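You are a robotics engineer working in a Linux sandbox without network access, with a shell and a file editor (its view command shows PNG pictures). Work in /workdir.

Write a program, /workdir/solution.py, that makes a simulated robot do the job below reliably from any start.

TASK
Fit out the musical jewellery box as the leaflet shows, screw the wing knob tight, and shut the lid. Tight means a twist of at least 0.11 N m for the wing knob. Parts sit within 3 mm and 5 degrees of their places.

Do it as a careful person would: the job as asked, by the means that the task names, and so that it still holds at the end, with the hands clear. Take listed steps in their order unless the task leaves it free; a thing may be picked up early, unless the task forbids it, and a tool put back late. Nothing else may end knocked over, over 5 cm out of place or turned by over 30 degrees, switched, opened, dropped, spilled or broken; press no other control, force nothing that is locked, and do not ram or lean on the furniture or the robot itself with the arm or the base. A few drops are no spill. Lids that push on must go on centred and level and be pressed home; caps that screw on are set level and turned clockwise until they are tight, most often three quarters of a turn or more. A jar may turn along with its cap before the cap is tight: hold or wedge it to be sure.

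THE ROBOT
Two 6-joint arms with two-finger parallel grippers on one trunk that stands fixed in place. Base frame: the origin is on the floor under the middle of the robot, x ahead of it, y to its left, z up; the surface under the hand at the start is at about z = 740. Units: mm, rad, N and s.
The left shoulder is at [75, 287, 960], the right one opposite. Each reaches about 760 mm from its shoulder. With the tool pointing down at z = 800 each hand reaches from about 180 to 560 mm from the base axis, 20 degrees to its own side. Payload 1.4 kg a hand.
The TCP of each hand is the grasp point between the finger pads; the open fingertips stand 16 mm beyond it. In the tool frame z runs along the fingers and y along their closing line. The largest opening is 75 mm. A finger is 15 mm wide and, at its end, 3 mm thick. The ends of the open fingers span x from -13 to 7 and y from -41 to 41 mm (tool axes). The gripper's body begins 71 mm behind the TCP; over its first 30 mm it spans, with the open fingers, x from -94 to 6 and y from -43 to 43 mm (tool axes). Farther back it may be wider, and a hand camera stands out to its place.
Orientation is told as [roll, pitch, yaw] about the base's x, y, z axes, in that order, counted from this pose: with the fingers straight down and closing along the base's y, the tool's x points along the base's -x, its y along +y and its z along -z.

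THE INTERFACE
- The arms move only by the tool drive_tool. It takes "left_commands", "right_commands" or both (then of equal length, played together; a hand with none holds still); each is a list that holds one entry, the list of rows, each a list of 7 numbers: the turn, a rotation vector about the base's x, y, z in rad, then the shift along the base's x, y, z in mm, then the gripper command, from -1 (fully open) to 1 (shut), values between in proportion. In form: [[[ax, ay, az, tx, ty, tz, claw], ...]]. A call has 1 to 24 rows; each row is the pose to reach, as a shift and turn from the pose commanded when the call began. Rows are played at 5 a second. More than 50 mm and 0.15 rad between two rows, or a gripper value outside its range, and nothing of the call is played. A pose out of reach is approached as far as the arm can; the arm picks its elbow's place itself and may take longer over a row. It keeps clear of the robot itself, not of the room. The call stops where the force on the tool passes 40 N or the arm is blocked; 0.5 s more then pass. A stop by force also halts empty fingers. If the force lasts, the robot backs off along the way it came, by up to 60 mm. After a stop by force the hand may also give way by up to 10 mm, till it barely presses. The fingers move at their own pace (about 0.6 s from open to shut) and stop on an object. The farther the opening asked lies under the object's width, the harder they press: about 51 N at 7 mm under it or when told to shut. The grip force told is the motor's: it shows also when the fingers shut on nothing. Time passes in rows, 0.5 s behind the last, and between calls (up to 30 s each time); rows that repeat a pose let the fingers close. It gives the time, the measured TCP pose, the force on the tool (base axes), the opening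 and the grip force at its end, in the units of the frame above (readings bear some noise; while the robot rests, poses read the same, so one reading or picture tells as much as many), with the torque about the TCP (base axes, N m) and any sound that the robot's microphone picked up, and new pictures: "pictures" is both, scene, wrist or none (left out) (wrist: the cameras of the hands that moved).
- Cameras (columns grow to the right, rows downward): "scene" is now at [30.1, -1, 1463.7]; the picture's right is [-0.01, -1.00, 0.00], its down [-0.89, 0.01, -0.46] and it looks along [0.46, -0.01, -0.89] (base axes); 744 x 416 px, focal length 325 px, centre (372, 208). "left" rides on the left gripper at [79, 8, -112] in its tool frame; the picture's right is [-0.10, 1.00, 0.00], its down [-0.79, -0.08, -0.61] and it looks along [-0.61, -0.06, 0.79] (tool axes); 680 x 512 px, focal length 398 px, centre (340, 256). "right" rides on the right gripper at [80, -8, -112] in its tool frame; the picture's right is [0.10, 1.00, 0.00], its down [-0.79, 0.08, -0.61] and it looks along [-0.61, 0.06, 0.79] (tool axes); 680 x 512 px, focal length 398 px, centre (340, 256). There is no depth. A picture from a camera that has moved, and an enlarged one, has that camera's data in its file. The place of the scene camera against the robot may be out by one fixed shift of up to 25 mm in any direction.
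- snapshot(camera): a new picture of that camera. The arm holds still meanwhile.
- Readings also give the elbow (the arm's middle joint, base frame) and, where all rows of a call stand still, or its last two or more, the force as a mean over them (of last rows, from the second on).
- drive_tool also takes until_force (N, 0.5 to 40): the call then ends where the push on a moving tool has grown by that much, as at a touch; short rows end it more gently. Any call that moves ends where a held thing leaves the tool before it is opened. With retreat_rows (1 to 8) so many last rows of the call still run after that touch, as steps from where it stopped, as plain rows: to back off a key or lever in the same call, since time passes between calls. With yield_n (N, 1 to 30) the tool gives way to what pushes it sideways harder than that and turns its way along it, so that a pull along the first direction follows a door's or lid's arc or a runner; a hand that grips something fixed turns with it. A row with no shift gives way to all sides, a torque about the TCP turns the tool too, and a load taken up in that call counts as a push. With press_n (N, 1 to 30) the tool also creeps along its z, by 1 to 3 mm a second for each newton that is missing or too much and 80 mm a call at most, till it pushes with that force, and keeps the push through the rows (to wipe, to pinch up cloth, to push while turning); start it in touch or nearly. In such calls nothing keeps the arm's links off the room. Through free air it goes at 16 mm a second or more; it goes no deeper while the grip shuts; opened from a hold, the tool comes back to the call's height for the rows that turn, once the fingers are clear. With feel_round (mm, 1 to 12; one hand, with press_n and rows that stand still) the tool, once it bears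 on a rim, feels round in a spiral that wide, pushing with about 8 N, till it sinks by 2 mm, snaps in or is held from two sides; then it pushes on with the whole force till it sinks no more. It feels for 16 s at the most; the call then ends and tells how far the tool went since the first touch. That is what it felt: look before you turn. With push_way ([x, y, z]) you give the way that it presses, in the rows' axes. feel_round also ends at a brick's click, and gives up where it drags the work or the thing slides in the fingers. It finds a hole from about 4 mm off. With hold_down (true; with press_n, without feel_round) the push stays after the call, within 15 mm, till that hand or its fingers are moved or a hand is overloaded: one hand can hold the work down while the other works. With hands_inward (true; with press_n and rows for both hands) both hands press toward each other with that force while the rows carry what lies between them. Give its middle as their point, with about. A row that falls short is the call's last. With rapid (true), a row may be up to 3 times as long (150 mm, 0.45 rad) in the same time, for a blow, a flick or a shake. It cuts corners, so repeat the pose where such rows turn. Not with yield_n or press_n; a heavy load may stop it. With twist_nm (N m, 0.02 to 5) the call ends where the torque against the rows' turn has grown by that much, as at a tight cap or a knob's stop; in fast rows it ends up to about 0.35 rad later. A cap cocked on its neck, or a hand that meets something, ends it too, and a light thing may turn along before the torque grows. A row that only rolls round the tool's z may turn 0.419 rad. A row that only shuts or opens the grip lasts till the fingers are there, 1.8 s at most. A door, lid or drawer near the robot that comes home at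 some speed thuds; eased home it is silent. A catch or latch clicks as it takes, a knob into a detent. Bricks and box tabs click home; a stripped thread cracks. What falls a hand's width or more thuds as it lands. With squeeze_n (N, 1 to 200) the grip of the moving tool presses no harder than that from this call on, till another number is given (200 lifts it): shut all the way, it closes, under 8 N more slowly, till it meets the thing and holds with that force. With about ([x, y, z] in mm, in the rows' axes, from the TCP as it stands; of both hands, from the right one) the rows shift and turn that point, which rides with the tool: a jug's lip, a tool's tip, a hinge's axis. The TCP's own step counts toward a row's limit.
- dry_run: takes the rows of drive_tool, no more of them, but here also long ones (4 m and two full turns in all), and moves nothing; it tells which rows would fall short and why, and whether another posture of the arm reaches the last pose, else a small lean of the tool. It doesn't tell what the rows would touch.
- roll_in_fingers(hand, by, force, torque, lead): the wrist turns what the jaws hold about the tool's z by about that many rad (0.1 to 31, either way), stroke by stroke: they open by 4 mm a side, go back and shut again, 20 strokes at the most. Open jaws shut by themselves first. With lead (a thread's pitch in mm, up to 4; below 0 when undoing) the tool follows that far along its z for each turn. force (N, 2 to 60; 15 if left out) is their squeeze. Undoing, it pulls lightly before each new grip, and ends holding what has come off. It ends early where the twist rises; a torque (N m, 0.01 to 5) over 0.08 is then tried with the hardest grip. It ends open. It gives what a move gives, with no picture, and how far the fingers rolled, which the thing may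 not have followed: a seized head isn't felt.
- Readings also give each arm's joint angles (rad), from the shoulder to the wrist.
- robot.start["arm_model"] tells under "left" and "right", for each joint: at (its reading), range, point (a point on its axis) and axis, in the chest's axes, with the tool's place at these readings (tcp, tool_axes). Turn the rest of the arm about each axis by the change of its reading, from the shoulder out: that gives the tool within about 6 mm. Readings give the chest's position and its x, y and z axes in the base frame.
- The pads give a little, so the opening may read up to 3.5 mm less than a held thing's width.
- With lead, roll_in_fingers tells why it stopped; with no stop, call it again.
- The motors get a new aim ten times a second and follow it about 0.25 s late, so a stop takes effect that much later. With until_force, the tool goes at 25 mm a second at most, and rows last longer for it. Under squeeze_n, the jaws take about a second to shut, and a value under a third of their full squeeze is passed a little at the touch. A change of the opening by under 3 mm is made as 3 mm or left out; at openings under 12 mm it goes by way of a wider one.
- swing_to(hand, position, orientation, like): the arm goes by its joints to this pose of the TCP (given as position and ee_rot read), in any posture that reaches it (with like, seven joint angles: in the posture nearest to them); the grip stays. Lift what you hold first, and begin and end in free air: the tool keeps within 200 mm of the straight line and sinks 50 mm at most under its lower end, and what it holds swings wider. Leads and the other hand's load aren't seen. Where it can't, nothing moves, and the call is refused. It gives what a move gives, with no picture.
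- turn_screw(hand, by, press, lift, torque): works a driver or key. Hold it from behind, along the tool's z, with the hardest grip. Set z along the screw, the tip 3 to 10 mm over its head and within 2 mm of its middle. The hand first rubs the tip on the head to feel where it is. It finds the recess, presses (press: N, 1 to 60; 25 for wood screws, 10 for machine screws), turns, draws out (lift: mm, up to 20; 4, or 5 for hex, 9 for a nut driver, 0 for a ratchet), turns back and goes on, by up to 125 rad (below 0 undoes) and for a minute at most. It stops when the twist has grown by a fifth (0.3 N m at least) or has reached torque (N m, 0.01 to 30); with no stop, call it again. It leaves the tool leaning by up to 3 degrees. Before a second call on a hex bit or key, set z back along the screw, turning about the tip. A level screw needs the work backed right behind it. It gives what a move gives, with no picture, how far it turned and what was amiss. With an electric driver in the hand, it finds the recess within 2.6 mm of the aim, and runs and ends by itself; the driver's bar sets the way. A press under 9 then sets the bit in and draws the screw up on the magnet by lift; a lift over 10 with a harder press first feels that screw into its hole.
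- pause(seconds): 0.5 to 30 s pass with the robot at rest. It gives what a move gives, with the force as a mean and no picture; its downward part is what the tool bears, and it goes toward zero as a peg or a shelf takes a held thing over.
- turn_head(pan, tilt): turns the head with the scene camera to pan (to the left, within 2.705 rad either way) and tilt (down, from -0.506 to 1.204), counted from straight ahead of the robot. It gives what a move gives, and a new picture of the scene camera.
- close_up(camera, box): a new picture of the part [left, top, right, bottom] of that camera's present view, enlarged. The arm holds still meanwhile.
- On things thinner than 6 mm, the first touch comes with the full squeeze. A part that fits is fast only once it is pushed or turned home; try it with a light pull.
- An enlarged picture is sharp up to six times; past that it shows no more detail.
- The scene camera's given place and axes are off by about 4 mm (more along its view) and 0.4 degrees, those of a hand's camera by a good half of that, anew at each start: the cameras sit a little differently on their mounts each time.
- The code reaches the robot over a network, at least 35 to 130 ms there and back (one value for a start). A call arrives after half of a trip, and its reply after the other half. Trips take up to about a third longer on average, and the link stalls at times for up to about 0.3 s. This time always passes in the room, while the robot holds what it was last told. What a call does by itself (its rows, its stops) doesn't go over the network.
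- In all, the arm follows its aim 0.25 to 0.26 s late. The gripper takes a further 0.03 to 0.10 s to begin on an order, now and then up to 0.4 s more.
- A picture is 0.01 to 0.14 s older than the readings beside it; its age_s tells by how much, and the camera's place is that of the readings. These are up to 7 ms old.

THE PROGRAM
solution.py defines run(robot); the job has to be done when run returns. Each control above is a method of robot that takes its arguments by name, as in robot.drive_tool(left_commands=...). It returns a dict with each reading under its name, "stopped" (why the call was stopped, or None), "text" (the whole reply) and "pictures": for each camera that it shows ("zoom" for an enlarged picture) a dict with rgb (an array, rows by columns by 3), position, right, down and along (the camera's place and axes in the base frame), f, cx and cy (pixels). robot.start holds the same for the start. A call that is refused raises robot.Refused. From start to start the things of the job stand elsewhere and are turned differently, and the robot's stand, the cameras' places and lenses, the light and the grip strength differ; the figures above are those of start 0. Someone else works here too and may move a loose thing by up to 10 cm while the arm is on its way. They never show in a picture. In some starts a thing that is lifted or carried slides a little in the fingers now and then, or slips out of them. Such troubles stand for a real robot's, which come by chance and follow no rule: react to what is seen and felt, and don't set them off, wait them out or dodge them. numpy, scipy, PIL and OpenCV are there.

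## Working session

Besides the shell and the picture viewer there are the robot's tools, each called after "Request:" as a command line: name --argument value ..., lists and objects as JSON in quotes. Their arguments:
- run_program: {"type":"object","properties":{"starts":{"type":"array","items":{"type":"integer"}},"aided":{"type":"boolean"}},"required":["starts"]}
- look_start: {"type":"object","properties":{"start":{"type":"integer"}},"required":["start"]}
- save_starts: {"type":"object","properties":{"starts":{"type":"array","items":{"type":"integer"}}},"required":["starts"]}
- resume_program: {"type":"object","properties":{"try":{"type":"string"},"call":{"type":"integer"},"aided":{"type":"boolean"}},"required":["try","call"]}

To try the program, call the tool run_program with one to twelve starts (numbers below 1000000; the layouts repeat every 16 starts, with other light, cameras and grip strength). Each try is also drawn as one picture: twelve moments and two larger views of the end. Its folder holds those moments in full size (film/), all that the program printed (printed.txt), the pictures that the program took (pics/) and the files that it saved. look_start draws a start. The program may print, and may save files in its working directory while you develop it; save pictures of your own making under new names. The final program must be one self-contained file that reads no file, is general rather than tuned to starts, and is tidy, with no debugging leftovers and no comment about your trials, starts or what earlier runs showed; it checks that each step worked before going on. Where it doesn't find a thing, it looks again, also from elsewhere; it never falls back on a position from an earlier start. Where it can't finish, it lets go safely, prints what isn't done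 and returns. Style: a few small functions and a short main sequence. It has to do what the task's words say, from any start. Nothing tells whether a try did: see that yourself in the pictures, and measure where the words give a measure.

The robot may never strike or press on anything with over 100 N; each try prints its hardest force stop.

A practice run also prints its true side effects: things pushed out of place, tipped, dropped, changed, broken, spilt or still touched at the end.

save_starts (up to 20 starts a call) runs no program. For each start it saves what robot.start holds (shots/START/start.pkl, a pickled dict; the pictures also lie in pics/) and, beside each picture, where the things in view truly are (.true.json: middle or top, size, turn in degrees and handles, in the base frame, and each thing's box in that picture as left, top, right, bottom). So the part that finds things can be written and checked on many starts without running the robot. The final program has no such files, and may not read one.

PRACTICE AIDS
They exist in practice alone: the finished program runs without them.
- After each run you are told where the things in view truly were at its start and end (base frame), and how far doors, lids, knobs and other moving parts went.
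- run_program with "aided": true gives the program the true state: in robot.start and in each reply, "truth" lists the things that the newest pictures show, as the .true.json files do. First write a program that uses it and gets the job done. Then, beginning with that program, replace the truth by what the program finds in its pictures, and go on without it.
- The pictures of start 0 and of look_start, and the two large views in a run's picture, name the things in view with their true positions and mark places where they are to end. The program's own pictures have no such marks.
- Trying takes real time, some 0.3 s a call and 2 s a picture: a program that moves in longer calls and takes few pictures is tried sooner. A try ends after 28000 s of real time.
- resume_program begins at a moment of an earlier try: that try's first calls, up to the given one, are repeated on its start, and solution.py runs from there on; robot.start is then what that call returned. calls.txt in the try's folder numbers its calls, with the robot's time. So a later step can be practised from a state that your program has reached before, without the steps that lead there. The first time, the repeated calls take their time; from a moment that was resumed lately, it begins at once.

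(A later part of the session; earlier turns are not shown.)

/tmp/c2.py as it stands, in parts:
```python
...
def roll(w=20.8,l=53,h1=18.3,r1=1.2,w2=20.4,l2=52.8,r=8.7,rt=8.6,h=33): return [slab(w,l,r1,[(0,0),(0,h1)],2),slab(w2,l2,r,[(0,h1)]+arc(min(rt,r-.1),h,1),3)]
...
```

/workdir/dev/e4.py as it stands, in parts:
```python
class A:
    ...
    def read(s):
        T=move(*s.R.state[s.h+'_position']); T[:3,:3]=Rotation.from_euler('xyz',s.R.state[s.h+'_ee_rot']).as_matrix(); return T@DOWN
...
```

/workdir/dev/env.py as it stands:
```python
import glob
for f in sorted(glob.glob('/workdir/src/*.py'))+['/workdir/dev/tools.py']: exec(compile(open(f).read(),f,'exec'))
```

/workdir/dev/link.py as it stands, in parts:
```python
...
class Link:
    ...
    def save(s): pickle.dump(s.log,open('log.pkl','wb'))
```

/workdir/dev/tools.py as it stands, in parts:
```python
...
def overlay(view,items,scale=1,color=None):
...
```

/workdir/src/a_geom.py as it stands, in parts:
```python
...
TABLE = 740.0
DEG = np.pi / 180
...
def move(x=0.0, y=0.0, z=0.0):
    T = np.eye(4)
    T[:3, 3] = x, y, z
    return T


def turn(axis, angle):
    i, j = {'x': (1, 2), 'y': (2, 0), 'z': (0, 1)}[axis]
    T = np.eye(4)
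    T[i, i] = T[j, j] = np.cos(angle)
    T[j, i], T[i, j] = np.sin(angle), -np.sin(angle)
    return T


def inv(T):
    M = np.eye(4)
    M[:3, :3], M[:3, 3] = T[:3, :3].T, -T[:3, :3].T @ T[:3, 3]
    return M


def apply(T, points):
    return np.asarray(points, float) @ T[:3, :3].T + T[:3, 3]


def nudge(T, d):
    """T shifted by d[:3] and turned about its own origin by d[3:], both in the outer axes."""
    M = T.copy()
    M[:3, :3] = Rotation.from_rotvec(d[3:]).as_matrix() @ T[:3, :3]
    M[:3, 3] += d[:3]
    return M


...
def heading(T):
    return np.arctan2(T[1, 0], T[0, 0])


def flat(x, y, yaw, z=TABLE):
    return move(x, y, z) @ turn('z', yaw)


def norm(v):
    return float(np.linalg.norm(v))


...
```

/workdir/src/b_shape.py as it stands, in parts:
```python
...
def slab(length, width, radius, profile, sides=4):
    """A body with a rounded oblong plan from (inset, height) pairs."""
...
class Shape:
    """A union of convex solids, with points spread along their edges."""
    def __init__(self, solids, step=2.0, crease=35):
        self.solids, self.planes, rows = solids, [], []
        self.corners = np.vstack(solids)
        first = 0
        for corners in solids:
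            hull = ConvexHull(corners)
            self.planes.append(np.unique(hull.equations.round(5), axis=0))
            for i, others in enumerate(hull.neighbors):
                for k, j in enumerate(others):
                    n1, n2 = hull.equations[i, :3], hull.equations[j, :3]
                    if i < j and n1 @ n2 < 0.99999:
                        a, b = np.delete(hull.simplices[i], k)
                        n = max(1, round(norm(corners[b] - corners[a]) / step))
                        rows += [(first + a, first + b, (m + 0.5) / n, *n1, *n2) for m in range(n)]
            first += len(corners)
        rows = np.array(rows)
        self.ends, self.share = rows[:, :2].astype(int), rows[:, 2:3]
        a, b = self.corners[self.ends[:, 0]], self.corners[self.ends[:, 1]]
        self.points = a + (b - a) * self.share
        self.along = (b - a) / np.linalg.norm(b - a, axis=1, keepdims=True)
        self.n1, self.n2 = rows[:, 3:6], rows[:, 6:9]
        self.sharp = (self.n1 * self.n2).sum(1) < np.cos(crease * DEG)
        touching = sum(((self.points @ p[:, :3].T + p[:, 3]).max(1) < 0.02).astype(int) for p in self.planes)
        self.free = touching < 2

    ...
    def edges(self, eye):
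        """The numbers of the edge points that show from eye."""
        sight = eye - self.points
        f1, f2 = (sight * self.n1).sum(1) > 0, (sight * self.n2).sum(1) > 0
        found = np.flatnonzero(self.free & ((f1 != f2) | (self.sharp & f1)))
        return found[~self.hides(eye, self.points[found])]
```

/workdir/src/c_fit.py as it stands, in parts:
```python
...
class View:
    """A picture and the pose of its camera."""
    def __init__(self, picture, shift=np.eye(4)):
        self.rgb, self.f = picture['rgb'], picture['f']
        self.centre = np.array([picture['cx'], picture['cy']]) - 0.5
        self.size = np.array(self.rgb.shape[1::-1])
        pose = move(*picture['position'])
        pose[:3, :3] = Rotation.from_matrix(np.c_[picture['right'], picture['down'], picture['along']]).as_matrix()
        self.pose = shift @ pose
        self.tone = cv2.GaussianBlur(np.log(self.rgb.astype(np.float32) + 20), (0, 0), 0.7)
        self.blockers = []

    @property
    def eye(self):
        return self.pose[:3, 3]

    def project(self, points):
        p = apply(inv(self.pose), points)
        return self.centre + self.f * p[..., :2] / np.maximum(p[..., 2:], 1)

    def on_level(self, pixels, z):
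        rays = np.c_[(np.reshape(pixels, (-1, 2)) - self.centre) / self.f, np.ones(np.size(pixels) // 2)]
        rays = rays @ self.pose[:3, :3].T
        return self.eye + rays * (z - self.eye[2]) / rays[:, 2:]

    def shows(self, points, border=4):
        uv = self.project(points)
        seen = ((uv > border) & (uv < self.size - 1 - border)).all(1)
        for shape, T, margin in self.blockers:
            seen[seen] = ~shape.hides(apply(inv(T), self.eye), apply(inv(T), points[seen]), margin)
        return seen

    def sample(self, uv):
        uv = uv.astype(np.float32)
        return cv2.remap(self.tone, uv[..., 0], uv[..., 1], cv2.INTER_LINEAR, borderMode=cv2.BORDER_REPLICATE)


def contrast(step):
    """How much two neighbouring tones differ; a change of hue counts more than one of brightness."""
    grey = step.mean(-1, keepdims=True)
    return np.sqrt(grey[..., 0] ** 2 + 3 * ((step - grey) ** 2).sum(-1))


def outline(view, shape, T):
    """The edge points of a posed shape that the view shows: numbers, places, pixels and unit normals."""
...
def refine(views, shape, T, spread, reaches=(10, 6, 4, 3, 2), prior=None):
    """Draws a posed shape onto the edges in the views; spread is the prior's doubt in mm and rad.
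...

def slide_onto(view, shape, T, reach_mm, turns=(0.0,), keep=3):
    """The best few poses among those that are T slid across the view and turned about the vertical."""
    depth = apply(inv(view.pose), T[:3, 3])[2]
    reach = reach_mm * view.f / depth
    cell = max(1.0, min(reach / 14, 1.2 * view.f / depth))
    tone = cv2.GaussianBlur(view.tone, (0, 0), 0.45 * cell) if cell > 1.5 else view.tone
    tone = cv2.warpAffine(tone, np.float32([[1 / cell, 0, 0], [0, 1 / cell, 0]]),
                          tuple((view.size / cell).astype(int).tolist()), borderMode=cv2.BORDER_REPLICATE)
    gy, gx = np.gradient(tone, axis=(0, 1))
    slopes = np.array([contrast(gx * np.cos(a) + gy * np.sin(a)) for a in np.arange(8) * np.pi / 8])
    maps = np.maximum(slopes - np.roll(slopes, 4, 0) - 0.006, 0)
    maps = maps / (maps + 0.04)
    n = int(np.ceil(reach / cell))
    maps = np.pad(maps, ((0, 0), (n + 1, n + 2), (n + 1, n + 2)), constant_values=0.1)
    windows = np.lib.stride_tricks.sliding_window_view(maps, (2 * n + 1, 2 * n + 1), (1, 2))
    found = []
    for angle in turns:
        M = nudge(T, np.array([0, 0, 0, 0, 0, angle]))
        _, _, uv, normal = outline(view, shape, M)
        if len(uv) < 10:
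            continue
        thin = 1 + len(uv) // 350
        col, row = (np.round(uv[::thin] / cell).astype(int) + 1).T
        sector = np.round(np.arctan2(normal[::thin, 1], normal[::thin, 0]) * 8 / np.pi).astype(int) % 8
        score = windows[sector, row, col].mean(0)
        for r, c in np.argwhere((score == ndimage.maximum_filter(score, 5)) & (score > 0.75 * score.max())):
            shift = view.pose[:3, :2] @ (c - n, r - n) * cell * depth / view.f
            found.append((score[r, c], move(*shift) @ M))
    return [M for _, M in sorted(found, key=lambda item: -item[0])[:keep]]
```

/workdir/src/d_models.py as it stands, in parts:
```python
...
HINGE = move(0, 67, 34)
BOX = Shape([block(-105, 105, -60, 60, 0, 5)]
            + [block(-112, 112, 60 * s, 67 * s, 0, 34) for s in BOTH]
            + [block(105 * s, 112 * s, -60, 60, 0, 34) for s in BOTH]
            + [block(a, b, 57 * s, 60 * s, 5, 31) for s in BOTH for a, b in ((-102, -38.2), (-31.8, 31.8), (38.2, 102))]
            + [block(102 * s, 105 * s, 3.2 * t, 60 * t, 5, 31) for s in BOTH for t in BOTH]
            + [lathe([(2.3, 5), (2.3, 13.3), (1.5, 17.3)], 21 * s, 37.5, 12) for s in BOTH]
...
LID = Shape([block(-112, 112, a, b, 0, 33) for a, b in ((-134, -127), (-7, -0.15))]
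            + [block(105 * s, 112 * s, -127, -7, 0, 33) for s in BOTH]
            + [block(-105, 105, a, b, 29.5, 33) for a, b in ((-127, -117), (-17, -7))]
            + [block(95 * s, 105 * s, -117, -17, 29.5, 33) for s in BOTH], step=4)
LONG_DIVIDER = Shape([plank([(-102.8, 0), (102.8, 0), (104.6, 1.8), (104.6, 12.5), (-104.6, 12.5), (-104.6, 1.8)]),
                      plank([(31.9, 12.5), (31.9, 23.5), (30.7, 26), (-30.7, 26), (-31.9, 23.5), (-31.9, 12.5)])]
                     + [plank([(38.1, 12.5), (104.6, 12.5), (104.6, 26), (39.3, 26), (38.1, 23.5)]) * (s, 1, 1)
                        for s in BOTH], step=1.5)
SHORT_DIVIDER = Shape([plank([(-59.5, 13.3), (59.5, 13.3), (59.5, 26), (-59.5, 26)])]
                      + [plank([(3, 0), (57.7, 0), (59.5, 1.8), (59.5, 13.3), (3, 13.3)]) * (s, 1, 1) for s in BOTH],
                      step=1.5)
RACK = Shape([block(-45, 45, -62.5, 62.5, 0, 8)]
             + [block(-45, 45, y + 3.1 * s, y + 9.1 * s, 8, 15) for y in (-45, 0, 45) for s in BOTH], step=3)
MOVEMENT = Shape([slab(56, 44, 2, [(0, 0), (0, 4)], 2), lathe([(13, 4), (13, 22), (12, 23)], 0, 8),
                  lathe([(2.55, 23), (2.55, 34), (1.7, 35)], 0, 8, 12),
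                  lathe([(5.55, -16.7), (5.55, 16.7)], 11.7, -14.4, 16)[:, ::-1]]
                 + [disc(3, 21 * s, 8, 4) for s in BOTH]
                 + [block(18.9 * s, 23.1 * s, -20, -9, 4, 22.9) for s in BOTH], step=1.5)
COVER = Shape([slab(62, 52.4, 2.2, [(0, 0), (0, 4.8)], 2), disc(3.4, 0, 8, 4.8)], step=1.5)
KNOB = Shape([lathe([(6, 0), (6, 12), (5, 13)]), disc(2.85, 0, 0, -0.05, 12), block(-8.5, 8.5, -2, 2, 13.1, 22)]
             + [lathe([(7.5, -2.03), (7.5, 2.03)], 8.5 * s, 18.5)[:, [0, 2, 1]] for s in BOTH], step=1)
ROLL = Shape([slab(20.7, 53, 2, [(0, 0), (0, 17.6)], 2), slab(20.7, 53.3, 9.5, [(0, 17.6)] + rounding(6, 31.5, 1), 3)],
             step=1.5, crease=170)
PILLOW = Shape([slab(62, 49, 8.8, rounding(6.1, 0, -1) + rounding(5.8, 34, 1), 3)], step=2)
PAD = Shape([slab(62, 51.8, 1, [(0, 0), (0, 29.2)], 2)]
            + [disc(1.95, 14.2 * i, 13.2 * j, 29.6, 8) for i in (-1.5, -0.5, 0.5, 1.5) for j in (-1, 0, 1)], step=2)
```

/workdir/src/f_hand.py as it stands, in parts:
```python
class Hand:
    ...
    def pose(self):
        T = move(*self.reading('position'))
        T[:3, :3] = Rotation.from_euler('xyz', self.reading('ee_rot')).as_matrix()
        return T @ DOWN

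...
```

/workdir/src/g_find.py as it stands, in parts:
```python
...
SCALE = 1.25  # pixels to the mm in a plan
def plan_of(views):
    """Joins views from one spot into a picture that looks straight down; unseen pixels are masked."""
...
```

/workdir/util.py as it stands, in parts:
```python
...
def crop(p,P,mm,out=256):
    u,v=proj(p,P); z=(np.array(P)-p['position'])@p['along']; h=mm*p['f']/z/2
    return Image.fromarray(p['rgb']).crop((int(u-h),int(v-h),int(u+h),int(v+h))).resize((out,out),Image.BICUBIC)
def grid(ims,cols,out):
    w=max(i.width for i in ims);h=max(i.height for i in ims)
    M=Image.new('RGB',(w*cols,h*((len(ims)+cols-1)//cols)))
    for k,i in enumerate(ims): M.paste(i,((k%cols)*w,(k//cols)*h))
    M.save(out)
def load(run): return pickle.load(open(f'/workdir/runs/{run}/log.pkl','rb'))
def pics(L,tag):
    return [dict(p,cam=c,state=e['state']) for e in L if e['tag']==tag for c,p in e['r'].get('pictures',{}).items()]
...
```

View /tmp/a.png

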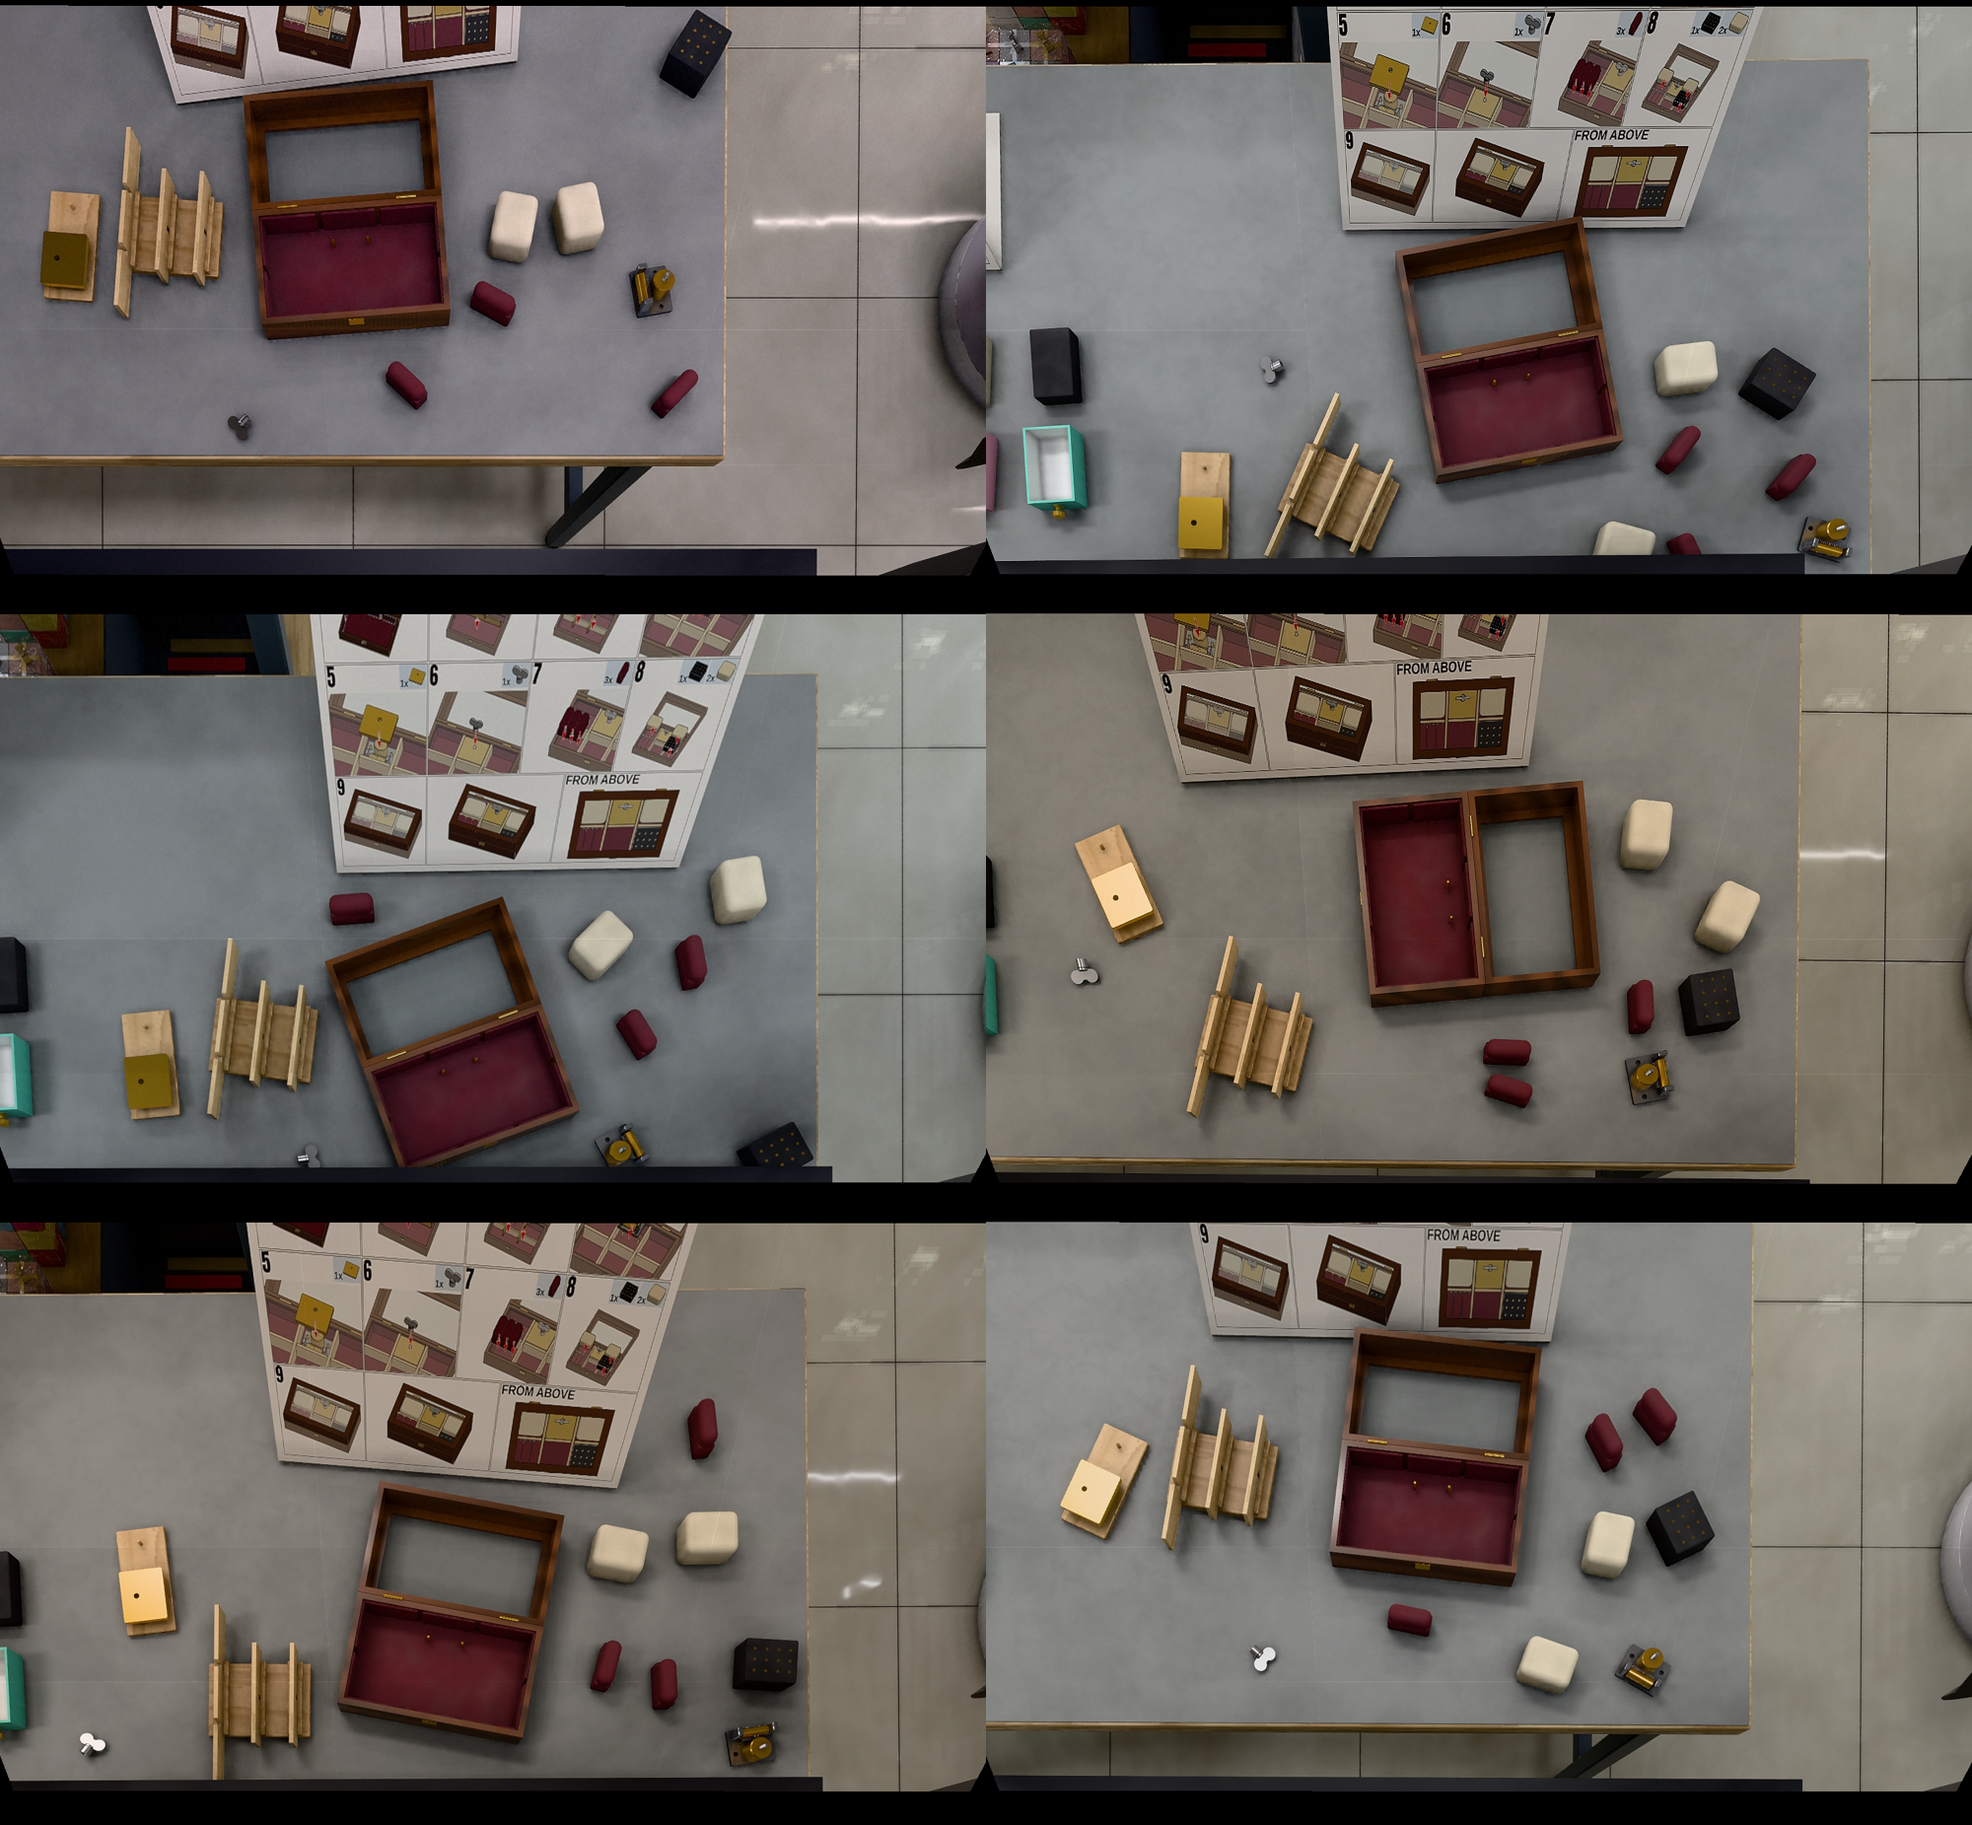

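```bash
cd /workdir && cat > /tmp/v.py <<'E'
exec(open('/workdir/dev/env.py').read())
ALL=pickle.load(open('dev/layouts.pkl','rb'))
SH={'ring roll':ROLL,'watch pillow':PILLOW,'earring pad':PAD,'music movement':MOVEMENT,'movement cover':COVER,'divider rack':RACK,'jewellery box':BOX}
st={k:[] for k in SH}
for s in range(100,108):
    L=load(f'012_start{s}'); P=plan_of([View(p) for p in pics(L,'tile')]); pickle.dump(P,open(f'/tmp/plan{s}.pkl','wb'))
    t=P.tone[P.mask]; grey=np.median(P.tone[250:700,100:1000].reshape(-1,3),0); print(s,np.exp(grey)-20,end='; ')
    for t in ALL[s%16]:
        if t['name'] in SH and t['centre'][0]>240:
            S=SH[t['name']]; T=flat(*t['centre'][:2],t['yaw']*DEG,t['foot_top_z'][0]); 
            c=slide_onto(P,S,T,22,keep=1)[0]
            m=np.zeros(P.mask.shape,np.uint8); cv2.fillConvexPoly(m,cv2.convexHull(P.project(apply(c,S.corners*(.85,.85,1))).astype(np.int32)),1)
            d=P.tone[m>0]-grey; f=np.c_[d.mean(1),d[:,0]-d[:,1],d[:,1]-d[:,2]]
            st[t['name']].append(np.percentile(f,[15,50,85],axis=0).T.ravel())
print()
for k,v in st.items(): print(k,'\n',np.min(v,0),'\n',np.max(v,0))
E
python3 /tmp/v.py; cat > /tmp/w.py <<'E'
exec(open('/workdir/dev/env.py').read())
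def leaf(w=210,y0=-96,lean=150,h=265,t=3): return [np.array([(x,y+k,z) for x in (-w,w) for y,z in ((y0,0),(y0+lean,h)) for k in (0,t)])]
r=pickle.load(open('d0/log2.pkl','rb'))[0]; v=View(r['pictures']['scene']); T=flat(734,-55,-90*DEG)
ims=[overlay(v,[(Shape(leaf(lean=l),8),T)],color=(255,0,255)).crop((230,0,560,200)).resize((660,400)) for l in (110,150,190)]
grid(ims,3,'/tmp/a.png')
E
python3 /tmp/w.py
```

```text
100 [113.61 108.92 112.46]; 101 [129.58 131.95 132.68]; 102 [115.02 107.56  97.93]; 103 [108.67 123.04 130.23]; 104 [112.28 115.06 115.86]; 105 [90.25 92.18 87.82]; 106 [121.75 115.68 107.86]; 107 [123.3  122.4  118.61]; 
ring roll 
 [-1.5  -1.24 -0.81  0.64  0.7   0.84 -0.32 -0.25 -0.21] 
 [-1.1  -0.67 -0.53  0.81  0.88  0.97 -0.16 -0.14 -0.08]
watch pillow 
 [-0.79  0.34  0.37  0.03  0.04  0.05  0.07  0.08  0.11] 
 [0.01 0.51 0.54 0.05 0.06 0.11 0.1  0.11 0.43]
earring pad 
 [-1.77 -1.18 -1.07 -0.05 -0.02  0.01 -0.19 -0.14 -0.09] 
 [-1.55 -0.91 -0.83  0.05  0.06  0.09 -0.04 -0.02  0.04]
music movement 
 [-1.16 -0.66 -0.41 -0.    0.16  0.25 -0.04  0.26  1.24] 
 [-0.9  -0.57 -0.32  0.02  0.22  0.28 -0.02  0.55  1.32]
movement cover 
 [-0.93 -0.91 -0.88  0.08  0.09  0.1   0.16  0.17  0.19] 
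 [0.56 0.57 0.58 0.22 0.23 0.25 1.22 1.25 1.29]
divider rack 
 [-0.77 -0.35 -0.12 -0.    0.18  0.22  0.01  0.25  0.46] 
 [-0.42 -0.11  0.1   0.13  0.21  0.25  0.22  0.36  0.5 ]
jewellery box 
 [-1.42 -0.85 -0.73  0.52  0.68  0.79 -0.32 -0.27 -0.17] 
 [-1.14 -0.71 -0.59  0.67  0.82  0.9  -0.16 -0.13  0.1 ]
```

View /tmp/a.png

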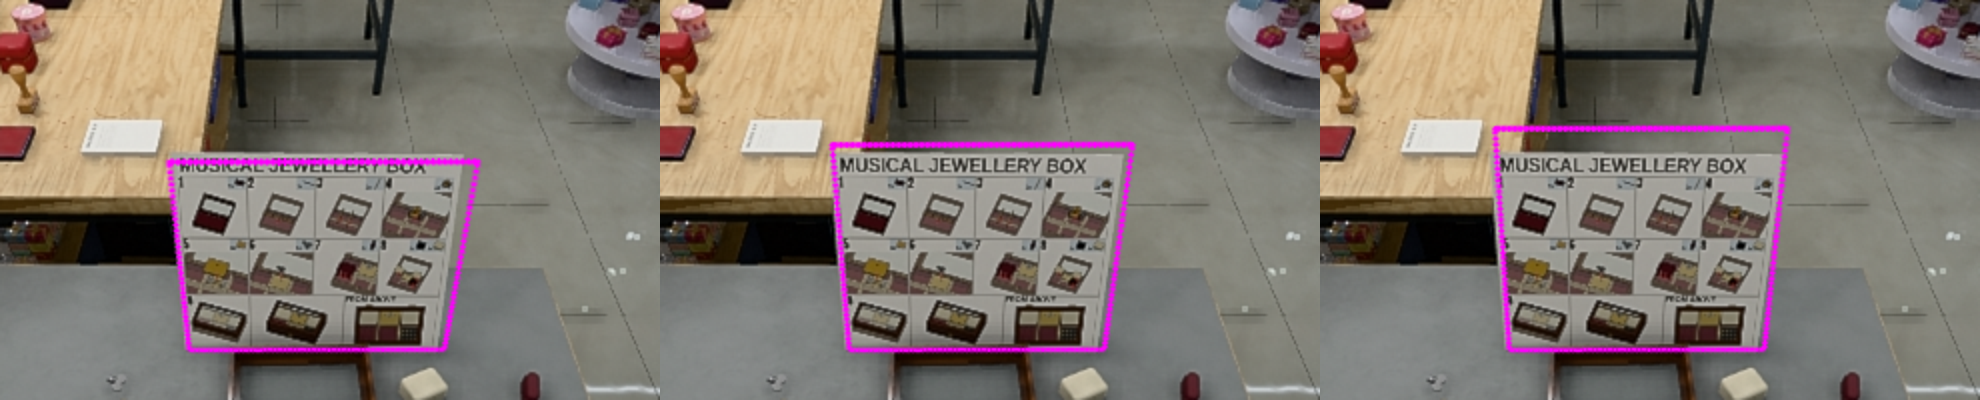

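```bash
cd /workdir && python3 - <<'E'
s=open('src/c_fit.py').read()
s=s[:s.index('def slide_onto')]
s=s.replace("        self.blockers = []\n","        self.blockers, self.mask = [], np.ones(self.rgb.shape[:2], bool)\n")
s=s.replace('''        for shape, T, margin in self.blockers:''','''        seen[seen] = self.mask[tuple(uv[seen].astype(int).T[::-1])]
        for shape, T, margin in self.blockers:''')
s=s.replace('''    def sample(self, uv):''','''    def silhouette(self, shape, T):
        covered = np.zeros(self.mask.shape, np.uint8)
        for solid in shape.solids:
            cv2.fillConvexPoly(covered, cv2.convexHull(self.project(apply(T, solid)).astype(np.int32)), 1)
        return covered > 0

    def sample(self, uv):''')
s+='''def slide_onto(view, shape, T, reach, turns=(0.0,), grain=1.2, keep=3):
    """The best few poses among those that are T slid across the view and turned about the vertical."""
    scale = view.f / apply(inv(view.pose), T[:3, 3])[2]
    cell = max(1.0, grain * scale)
    n = int(np.ceil(reach * scale / cell))
    poses = [nudge(T, np.array([0, 0, 0, 0, 0, angle])) for angle in turns]
    drawn = [(M, *outline(view, shape, M)[2:]) for M in poses]
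    drawn = [item for item in drawn if len(item[1]) > 10]
    if not drawn:
        return []
    spanned = np.vstack([uv for _, uv, _ in drawn])
    corner = spanned.min(0) - (n + 2) * cell
    grid = corner + cell * np.moveaxis(np.indices((np.ptp(spanned, axis=0) / cell).astype(int) + 2 * n + 6), 0, -1)
    grid = grid.transpose(1, 0, 2).astype(np.float32)
    tone = cv2.remap(cv2.GaussianBlur(view.tone, (0, 0), 0.45 * cell), grid, None, cv2.INTER_LINEAR)
    seen = ndimage.minimum_filter(cv2.remap(view.mask.astype(np.uint8), grid, None, cv2.INTER_NEAREST), 5) > 0
    gy, gx = np.gradient(tone, axis=(0, 1))
    slopes = np.array([contrast(gx * np.cos(a) + gy * np.sin(a)) for a in np.arange(8) * np.pi / 8])
    maps = np.maximum(slopes - np.roll(slopes, 4, 0) - 0.006, 0)
    maps = np.where(seen, maps / (maps + 0.04), 0.2).astype(np.float32)
    windows = np.lib.stride_tricks.sliding_window_view(maps, (2 * n + 1, 2 * n + 1), (1, 2))
    found = []
    for M, uv, normal in drawn:
        thin = 1 + len(uv) // 300
        col, row = (np.round((uv[::thin] - corner) / cell).astype(int) - n).T
        sector = np.round(np.arctan2(normal[::thin, 1], normal[::thin, 0]) * 8 / np.pi).astype(int) % 8
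        score = windows[sector, row, col].mean(0)
        for r, c in np.argwhere((score == ndimage.maximum_filter(score, 5)) & (score > 0.75 * score.max())):
            found.append((score[r, c], move(*view.pose[:3, :2] @ (c - n, r - n) * cell / scale) @ M))
    return [M for _, M in sorted(found, key=lambda item: -item[0])[:keep]]
'''
open('src/c_fit.py','w').write(s)
s=open('src/b_shape.py').read()
s=s.replace('''        self.corners = np.vstack(solids)
''','''        self.corners = np.vstack(solids)
        self.radius = np.hypot(*self.corners[:, :2].T).max()
''')
s+='''

def joined(*placed, step=3.0):
    return Shape([apply(T, solid) for shape, T in placed for solid in shape.solids], step)
'''
open('src/b_shape.py','w').write(s)
s=open('src/d_models.py').read()
s+='''REST = Shape([slab(130, 60, 1.5, [(0, 0), (0, 5)], 1)], step=3)
LEAFLET = Shape([np.array([(x, y + k, z) for x in (-210, 210) for y, z in ((0, 0), (130, 265)) for k in (0, 4)], float)],
                step=5)
'''
open('src/d_models.py','w').write(s)
s=open('src/g_find.py').read()
s+='''

def hues(plan):
    """Masks of the pixels that have each colour of the kit, judged against the table's grey."""
    middle = plan.tone[plan.mask & (np.ptp(plan.tone, axis=2) < 0.3)]
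    d = plan.tone - np.median(middle, axis=0)
    light, red, yellow = d.mean(-1), d[..., 0] - d[..., 1], d[..., 1] - d[..., 2]
    detail = np.hypot(*np.gradient(light)) > 0.035
    found = dict(burgundy=(red > 0.45) & (yellow < 0.1), walnut=(red > 0.25) & (light < -0.25) & (yellow < 0.7),
                 cream=(light > 0.15) & (red < 0.13) & (yellow > 0.03) & (yellow < 0.3),
                 black=(light < -0.6) & (abs(red) < 0.2) & (abs(yellow) < 0.3),
                 brass=(yellow > 0.65) | ((light > 0.35) & (red > 0.06) & (yellow > 0.14)),
                 wood=(abs(light) < 0.6) & (red > 0.1) & (red < 0.35) & (yellow > 0.18) & (yellow < 0.6),
                 steel=detail & (abs(red) < 0.12) & (abs(yellow) < 0.15), print=detail,
                 table=(abs(light) < 0.4) & (abs(red) < 0.08) & (abs(yellow) < 0.1) & ~detail)
    return {name: mask & plan.mask for name, mask in found.items()}


def seeds(mask, width, share, count):
    """The middles of the patches, about that many mm wide, that hold at least that share of the mask."""
    size = int(width * SCALE / 3)
    dense = cv2.resize(mask.astype(np.float32), None, fx=1 / 3, fy=1 / 3, interpolation=cv2.INTER_AREA)
    dense = cv2.GaussianBlur(dense, (0, 0), size / 3)
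    peaks = np.argwhere((dense == ndimage.maximum_filter(dense, size)) & (dense > share))
    return [3 * p[::-1] + 1 for p in sorted(peaks, key=lambda p: -dense[tuple(p)])[:count]]


def sightings(plan, colours, kind, shape, count):
    """The poses, best first, in which the plan shows this shape, each with the share of its outline seen."""
    found = []
    for rest in kind.rests:
        middle = apply(rest, (shape.corners.min(0) + shape.corners.max(0)) / 2)
        radius = np.linalg.norm(apply(rest, shape.corners) - middle, axis=1).max()
        centred = Shape([apply(move(-middle[0], -middle[1]) @ rest, s) for s in shape.solids], max(1.0, radius / 25),
                        shape.crease)
        grain = max(0.9, radius / 28)
        turns = np.arange(*kind.turns, 2.2 * grain / radius / DEG) * DEG
        for pixel in seeds(colours[kind.colour], kind.width, kind.share, count + 3):
            x, y, _ = plan.on_level(pixel, TABLE + middle[2])[0]
            fits = [refine([plan], centred, T, (8, 8, 1, 0.004, 0.004, 0.1), (round(2.5 * grain + 2), 4, 3, 2))[:2]
                    for T in slide_onto(plan, centred, flat(x, y, 0), 0.55 * radius, turns, grain, 4)]
            for T, support in sorted(fits, key=lambda fit: -fit[1])[:1]:
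                shown = len(outline(plan, centred, T)[0]) / len(centred.edges(apply(inv(T), plan.eye)))
                inside = plan.silhouette(centred, T) & plan.mask
                if shown > 0.35 and colours[kind.colour][inside].mean() > kind.share:
                    found.append((support * shown ** 0.2, flat(*T[:2, 3], heading(T)) @ move(*-middle[:2]) @ rest))
    return sorted(found, key=lambda item: -item[0])
'''
open('src/g_find.py','w').write(s)
s=open('src/b_shape.py').read()
s=s.replace("        self.solids, self.planes, rows = solids, [], []\n","        self.solids, self.crease, self.planes, rows = solids, crease, [], []\n")
open('src/b_shape.py','w').write(s)
E
cat > /tmp/f.py <<'E'
exec(open('/workdir/dev/env.py').read())
from types import SimpleNamespace as NS
ALL=pickle.load(open('dev/layouts.pkl','rb')); I=np.eye(4)
def K(colour,width,share,turns=(0,360),rests=(I,)): return NS(colour=colour,width=width,share=share,turns=turns,rests=rests)
OPEN=joined((BOX,I),(LID,HINGE@turn('x',-np.pi)))
FULL=joined((RACK,I),(LONG_DIVIDER,move(0,45,8.05)),(SHORT_DIVIDER,move(0,0,8.05)),(SHORT_DIVIDER,move(0,-45,8.05)))
J=[('leaflet',K('print',260,.1,(-115,-65)),LEAFLET,1),('jewellery box',K('walnut',200,.3),OPEN,1),('divider rack',K('wood',110,.35),FULL,1),('parts rest',K('wood',60,.2,(0,180)),REST,1),
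('movement cover',K('brass',50,.4,rests=(move(z=14),)),COVER,1),('music movement',K('brass',35,.12),MOVEMENT,1),('watch pillow',K('cream',50,.35,(0,180)),PILLOW,2),
('earring pad',K('black',55,.5,(0,180)),PAD,1),('ring roll',K('burgundy',30,.4,(0,180)),ROLL,3),('wing knob',K('steel',25,.15,rests=(move(z=9.9)@turn('x',108*DEG),)),KNOB,1)]
for s in map(int,sys.argv[1:]):
    L=load(f'012_start{s}'); P=plan_of([View(p) for p in pics(L,'tile')]); C=hues(P)
    rows=np.flatnonzero(C['black'][:,int(150*SCALE):int(850*SCALE)].mean(1)>.6); rows=rows[rows>750]
    if len(rows): P.mask[rows[0]-3:,:int(1010*SCALE)]=False
    t0=time.time(); items=[]; print(s,end=' ')
    for name,k,S,n in J:
        C={c:m&P.mask for c,m in C.items()}
        F=sightings(P,C,k,S,n); out=[]
        for sup,T in F[:n+1]:
            c=apply(T,(0,0,13 if 'knob' in name else 0)); tr=[t for t in ALL[s%16] if t['name']==name]
            if tr:
                t=min(tr,key=lambda t:norm(c[:2]-t['centre'][:2])); per=k.turns[1]; dy=(heading(T)/DEG-t['yaw']-(90 if 'rack' in name else 0)+per/2)%per-per/2
                out.append('%.2f(%d,%d,%d)'%(sup,*np.round(c[:2]-t['centre'][:2]),round(dy)))
            else: out.append('%.2f'%sup)
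        print(name.split()[-1],' '.join(out),end=' | ')
        for sup,T in F[:n]:
            items.append((S,T))
            if name!='parts rest': C={c:m&~ndimage.binary_dilation(P.silhouette(S,T),iterations=5) for c,m in C.items()}
    print('%.0fs'%(time.time()-t0))
    P.mask[:]=True; overlay(P,items).resize((1000,617)).save(f'/tmp/f{s}.png')
E
(python3 /tmp/f.py 100 101 102 103 > /tmp/o1 & python3 /tmp/f.py 104 105 106 107 > /tmp/o2; wait; cat /tmp/o1 /tmp/o2)
```

```text
100 leaflet 0.20 | box 0.53(9,9,-1) | rack 0.59(9,5,0) | rest 0.59(10,4,0) 0.37(-1,4,0) | cover 0.67(10,3,-1) | movement 0.65(11,13,0) | pillow 0.51(250,-363,78) 0.36(252,-450,78) 0.32(175,-363,78) | pad 0.33(-609,-300,-42) 0.30(-501,124,-16) | roll 0.78(11,15,1) 0.57(11,9,-3) 0.55(9,10,-2) | knob 0.20(171,-835,151) 0.18(79,-848,160) | 4s
101 leaflet 0.46 0.09 | box 0.42(3,10,1) | rack 0.49(4,7,1) | rest 0.67(1,5,1) | cover 0.68(2,3,1) 0.49(582,115,3) | movement 0.63(10,18,2) 0.28(646,948,-55) | pillow 0.63(6,12,1) 0.57(4,17,2) 0.32(413,-296,84) | pad 0.52(6,17,1) 0.30(436,566,-56) | roll 0.71(6,15,-1) 0.69(7,14,-3) 0.69(8,18,0) | knob 0.51(0,7,0) 0.37(393,315,159) | 5s
102 leaflet 0.53 0.10 | box 0.73(-6,8,-1) | rack 0.74(-3,9,-1) | rest 0.74(-1,9,0) | cover 0.80(-2,9,0) | movement 0.69(-8,9,0) | pillow 0.83(-9,8,-1) 0.80(-7,7,-1) 0.34(192,-149,23) | pad 0.70(-9,8,-1) | roll 0.84(-6,9,-1) 0.83(-7,8,0) 0.79(-8,9,-1) | knob 0.66(-2,10,-1) 0.27(15,-1058,82) | 4s
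103 leaflet 0.48 | box 0.54(-11,14,0) | rack 0.60 | rest 0.60(-13,8,0) 0.35(-30,10,0) | cover 0.79(-12,7,0) | movement 0.65(-10,17,0) | pillow 0.57(-10,16,-1) 0.54(-12,17,1) 0.29(283,-399,54) | pad 0.55(-9,18,0) | roll 0.70(-7,16,-1) 0.63(-7,16,-1) 0.61(-7,17,-2) | knob 0.62(-14,11,0) 0.23(186,-744,130) | 3s
104 leaflet 0.37 0.10 | box 0.35(1,-6,1) | rack 0.52(-2,-9,0) | rest 0.51(-1,-10,-1) 0.37(536,-174,0) | cover 0.61(-1,-13,0) 0.46(558,126,-95) | movement 0.58(4,-2,1) 0.29(638,694,-4) | pillow 0.31(204,-236,81) 0.31(131,-236,81) 0.30(133,-155,81) | pad 0.57(3,1,-1) 0.22(223,922,64) | roll 0.53(0,-2,-3) 0.53(-1,0,-3) 0.49(-4,-6,1) | knob 0.34(602,368,-6) 0.24(195,341,-6) | 5s
105 leaflet 0.38 0.10 | box 0.39(-6,-4,0) | rack 0.47(-1,-6,0) | rest 0.55(-2,-8,-1) | cover 0.71(0,-10,-1) 0.40(483,66,20) | movement 0.54(-7,3,-1) 0.24(367,644,119) | pillow 0.39(233,-238,-28) 0.31(378,-237,-28) 0.23(377,-167,-28) | pad 0.42(-8,8,-1) 0.26(-14,909,-14) | roll 0.73(-1,2,-1) 0.69(-1,6,0) 0.52(-12,8,-3) | knob 0.39(344,259,-20) 0.36(341,-86,67) | 5s
106 leaflet 0.29 0.13 | box 0.29(-4,6,-1) | rack 0.48(-6,-1,0) 0.12(122,105,-172) | rest 0.55(-11,-2,0) | cover 0.66(-8,-2,0) 0.41(384,74,-7) | movement 0.63(0,11,-1) 0.27(600,872,4) | pillow 0.58(-7,13,1) 0.52(-6,11,0) | pad 0.52(-1,11,1) 0.20(488,782,-86) | roll 0.62(-1,8,-2) 0.56(-10,13,-3) 0.54(-3,10,-2) | knob 0.58(-5,-5,1) 0.30(156,88,-60) | 5s
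107 leaflet 0.16 | box  | rack  | rest 0.45(-8,-5,0) 0.41(-6,-4,-1) | cover 0.72(-5,-3,0) | movement 0.57(-4,14,-1) | pillow 0.56(-8,12,-2) 0.51(-5,12,-5) 0.35(326,-326,12) | pad 0.44(-6,14,0) | roll 0.50(-11,11,-3) 0.49(-11,11,-4) 0.48(-2,7,0) | knob 0.63(-2,2,0) 0.20(425,-723,-142) | 2s
```

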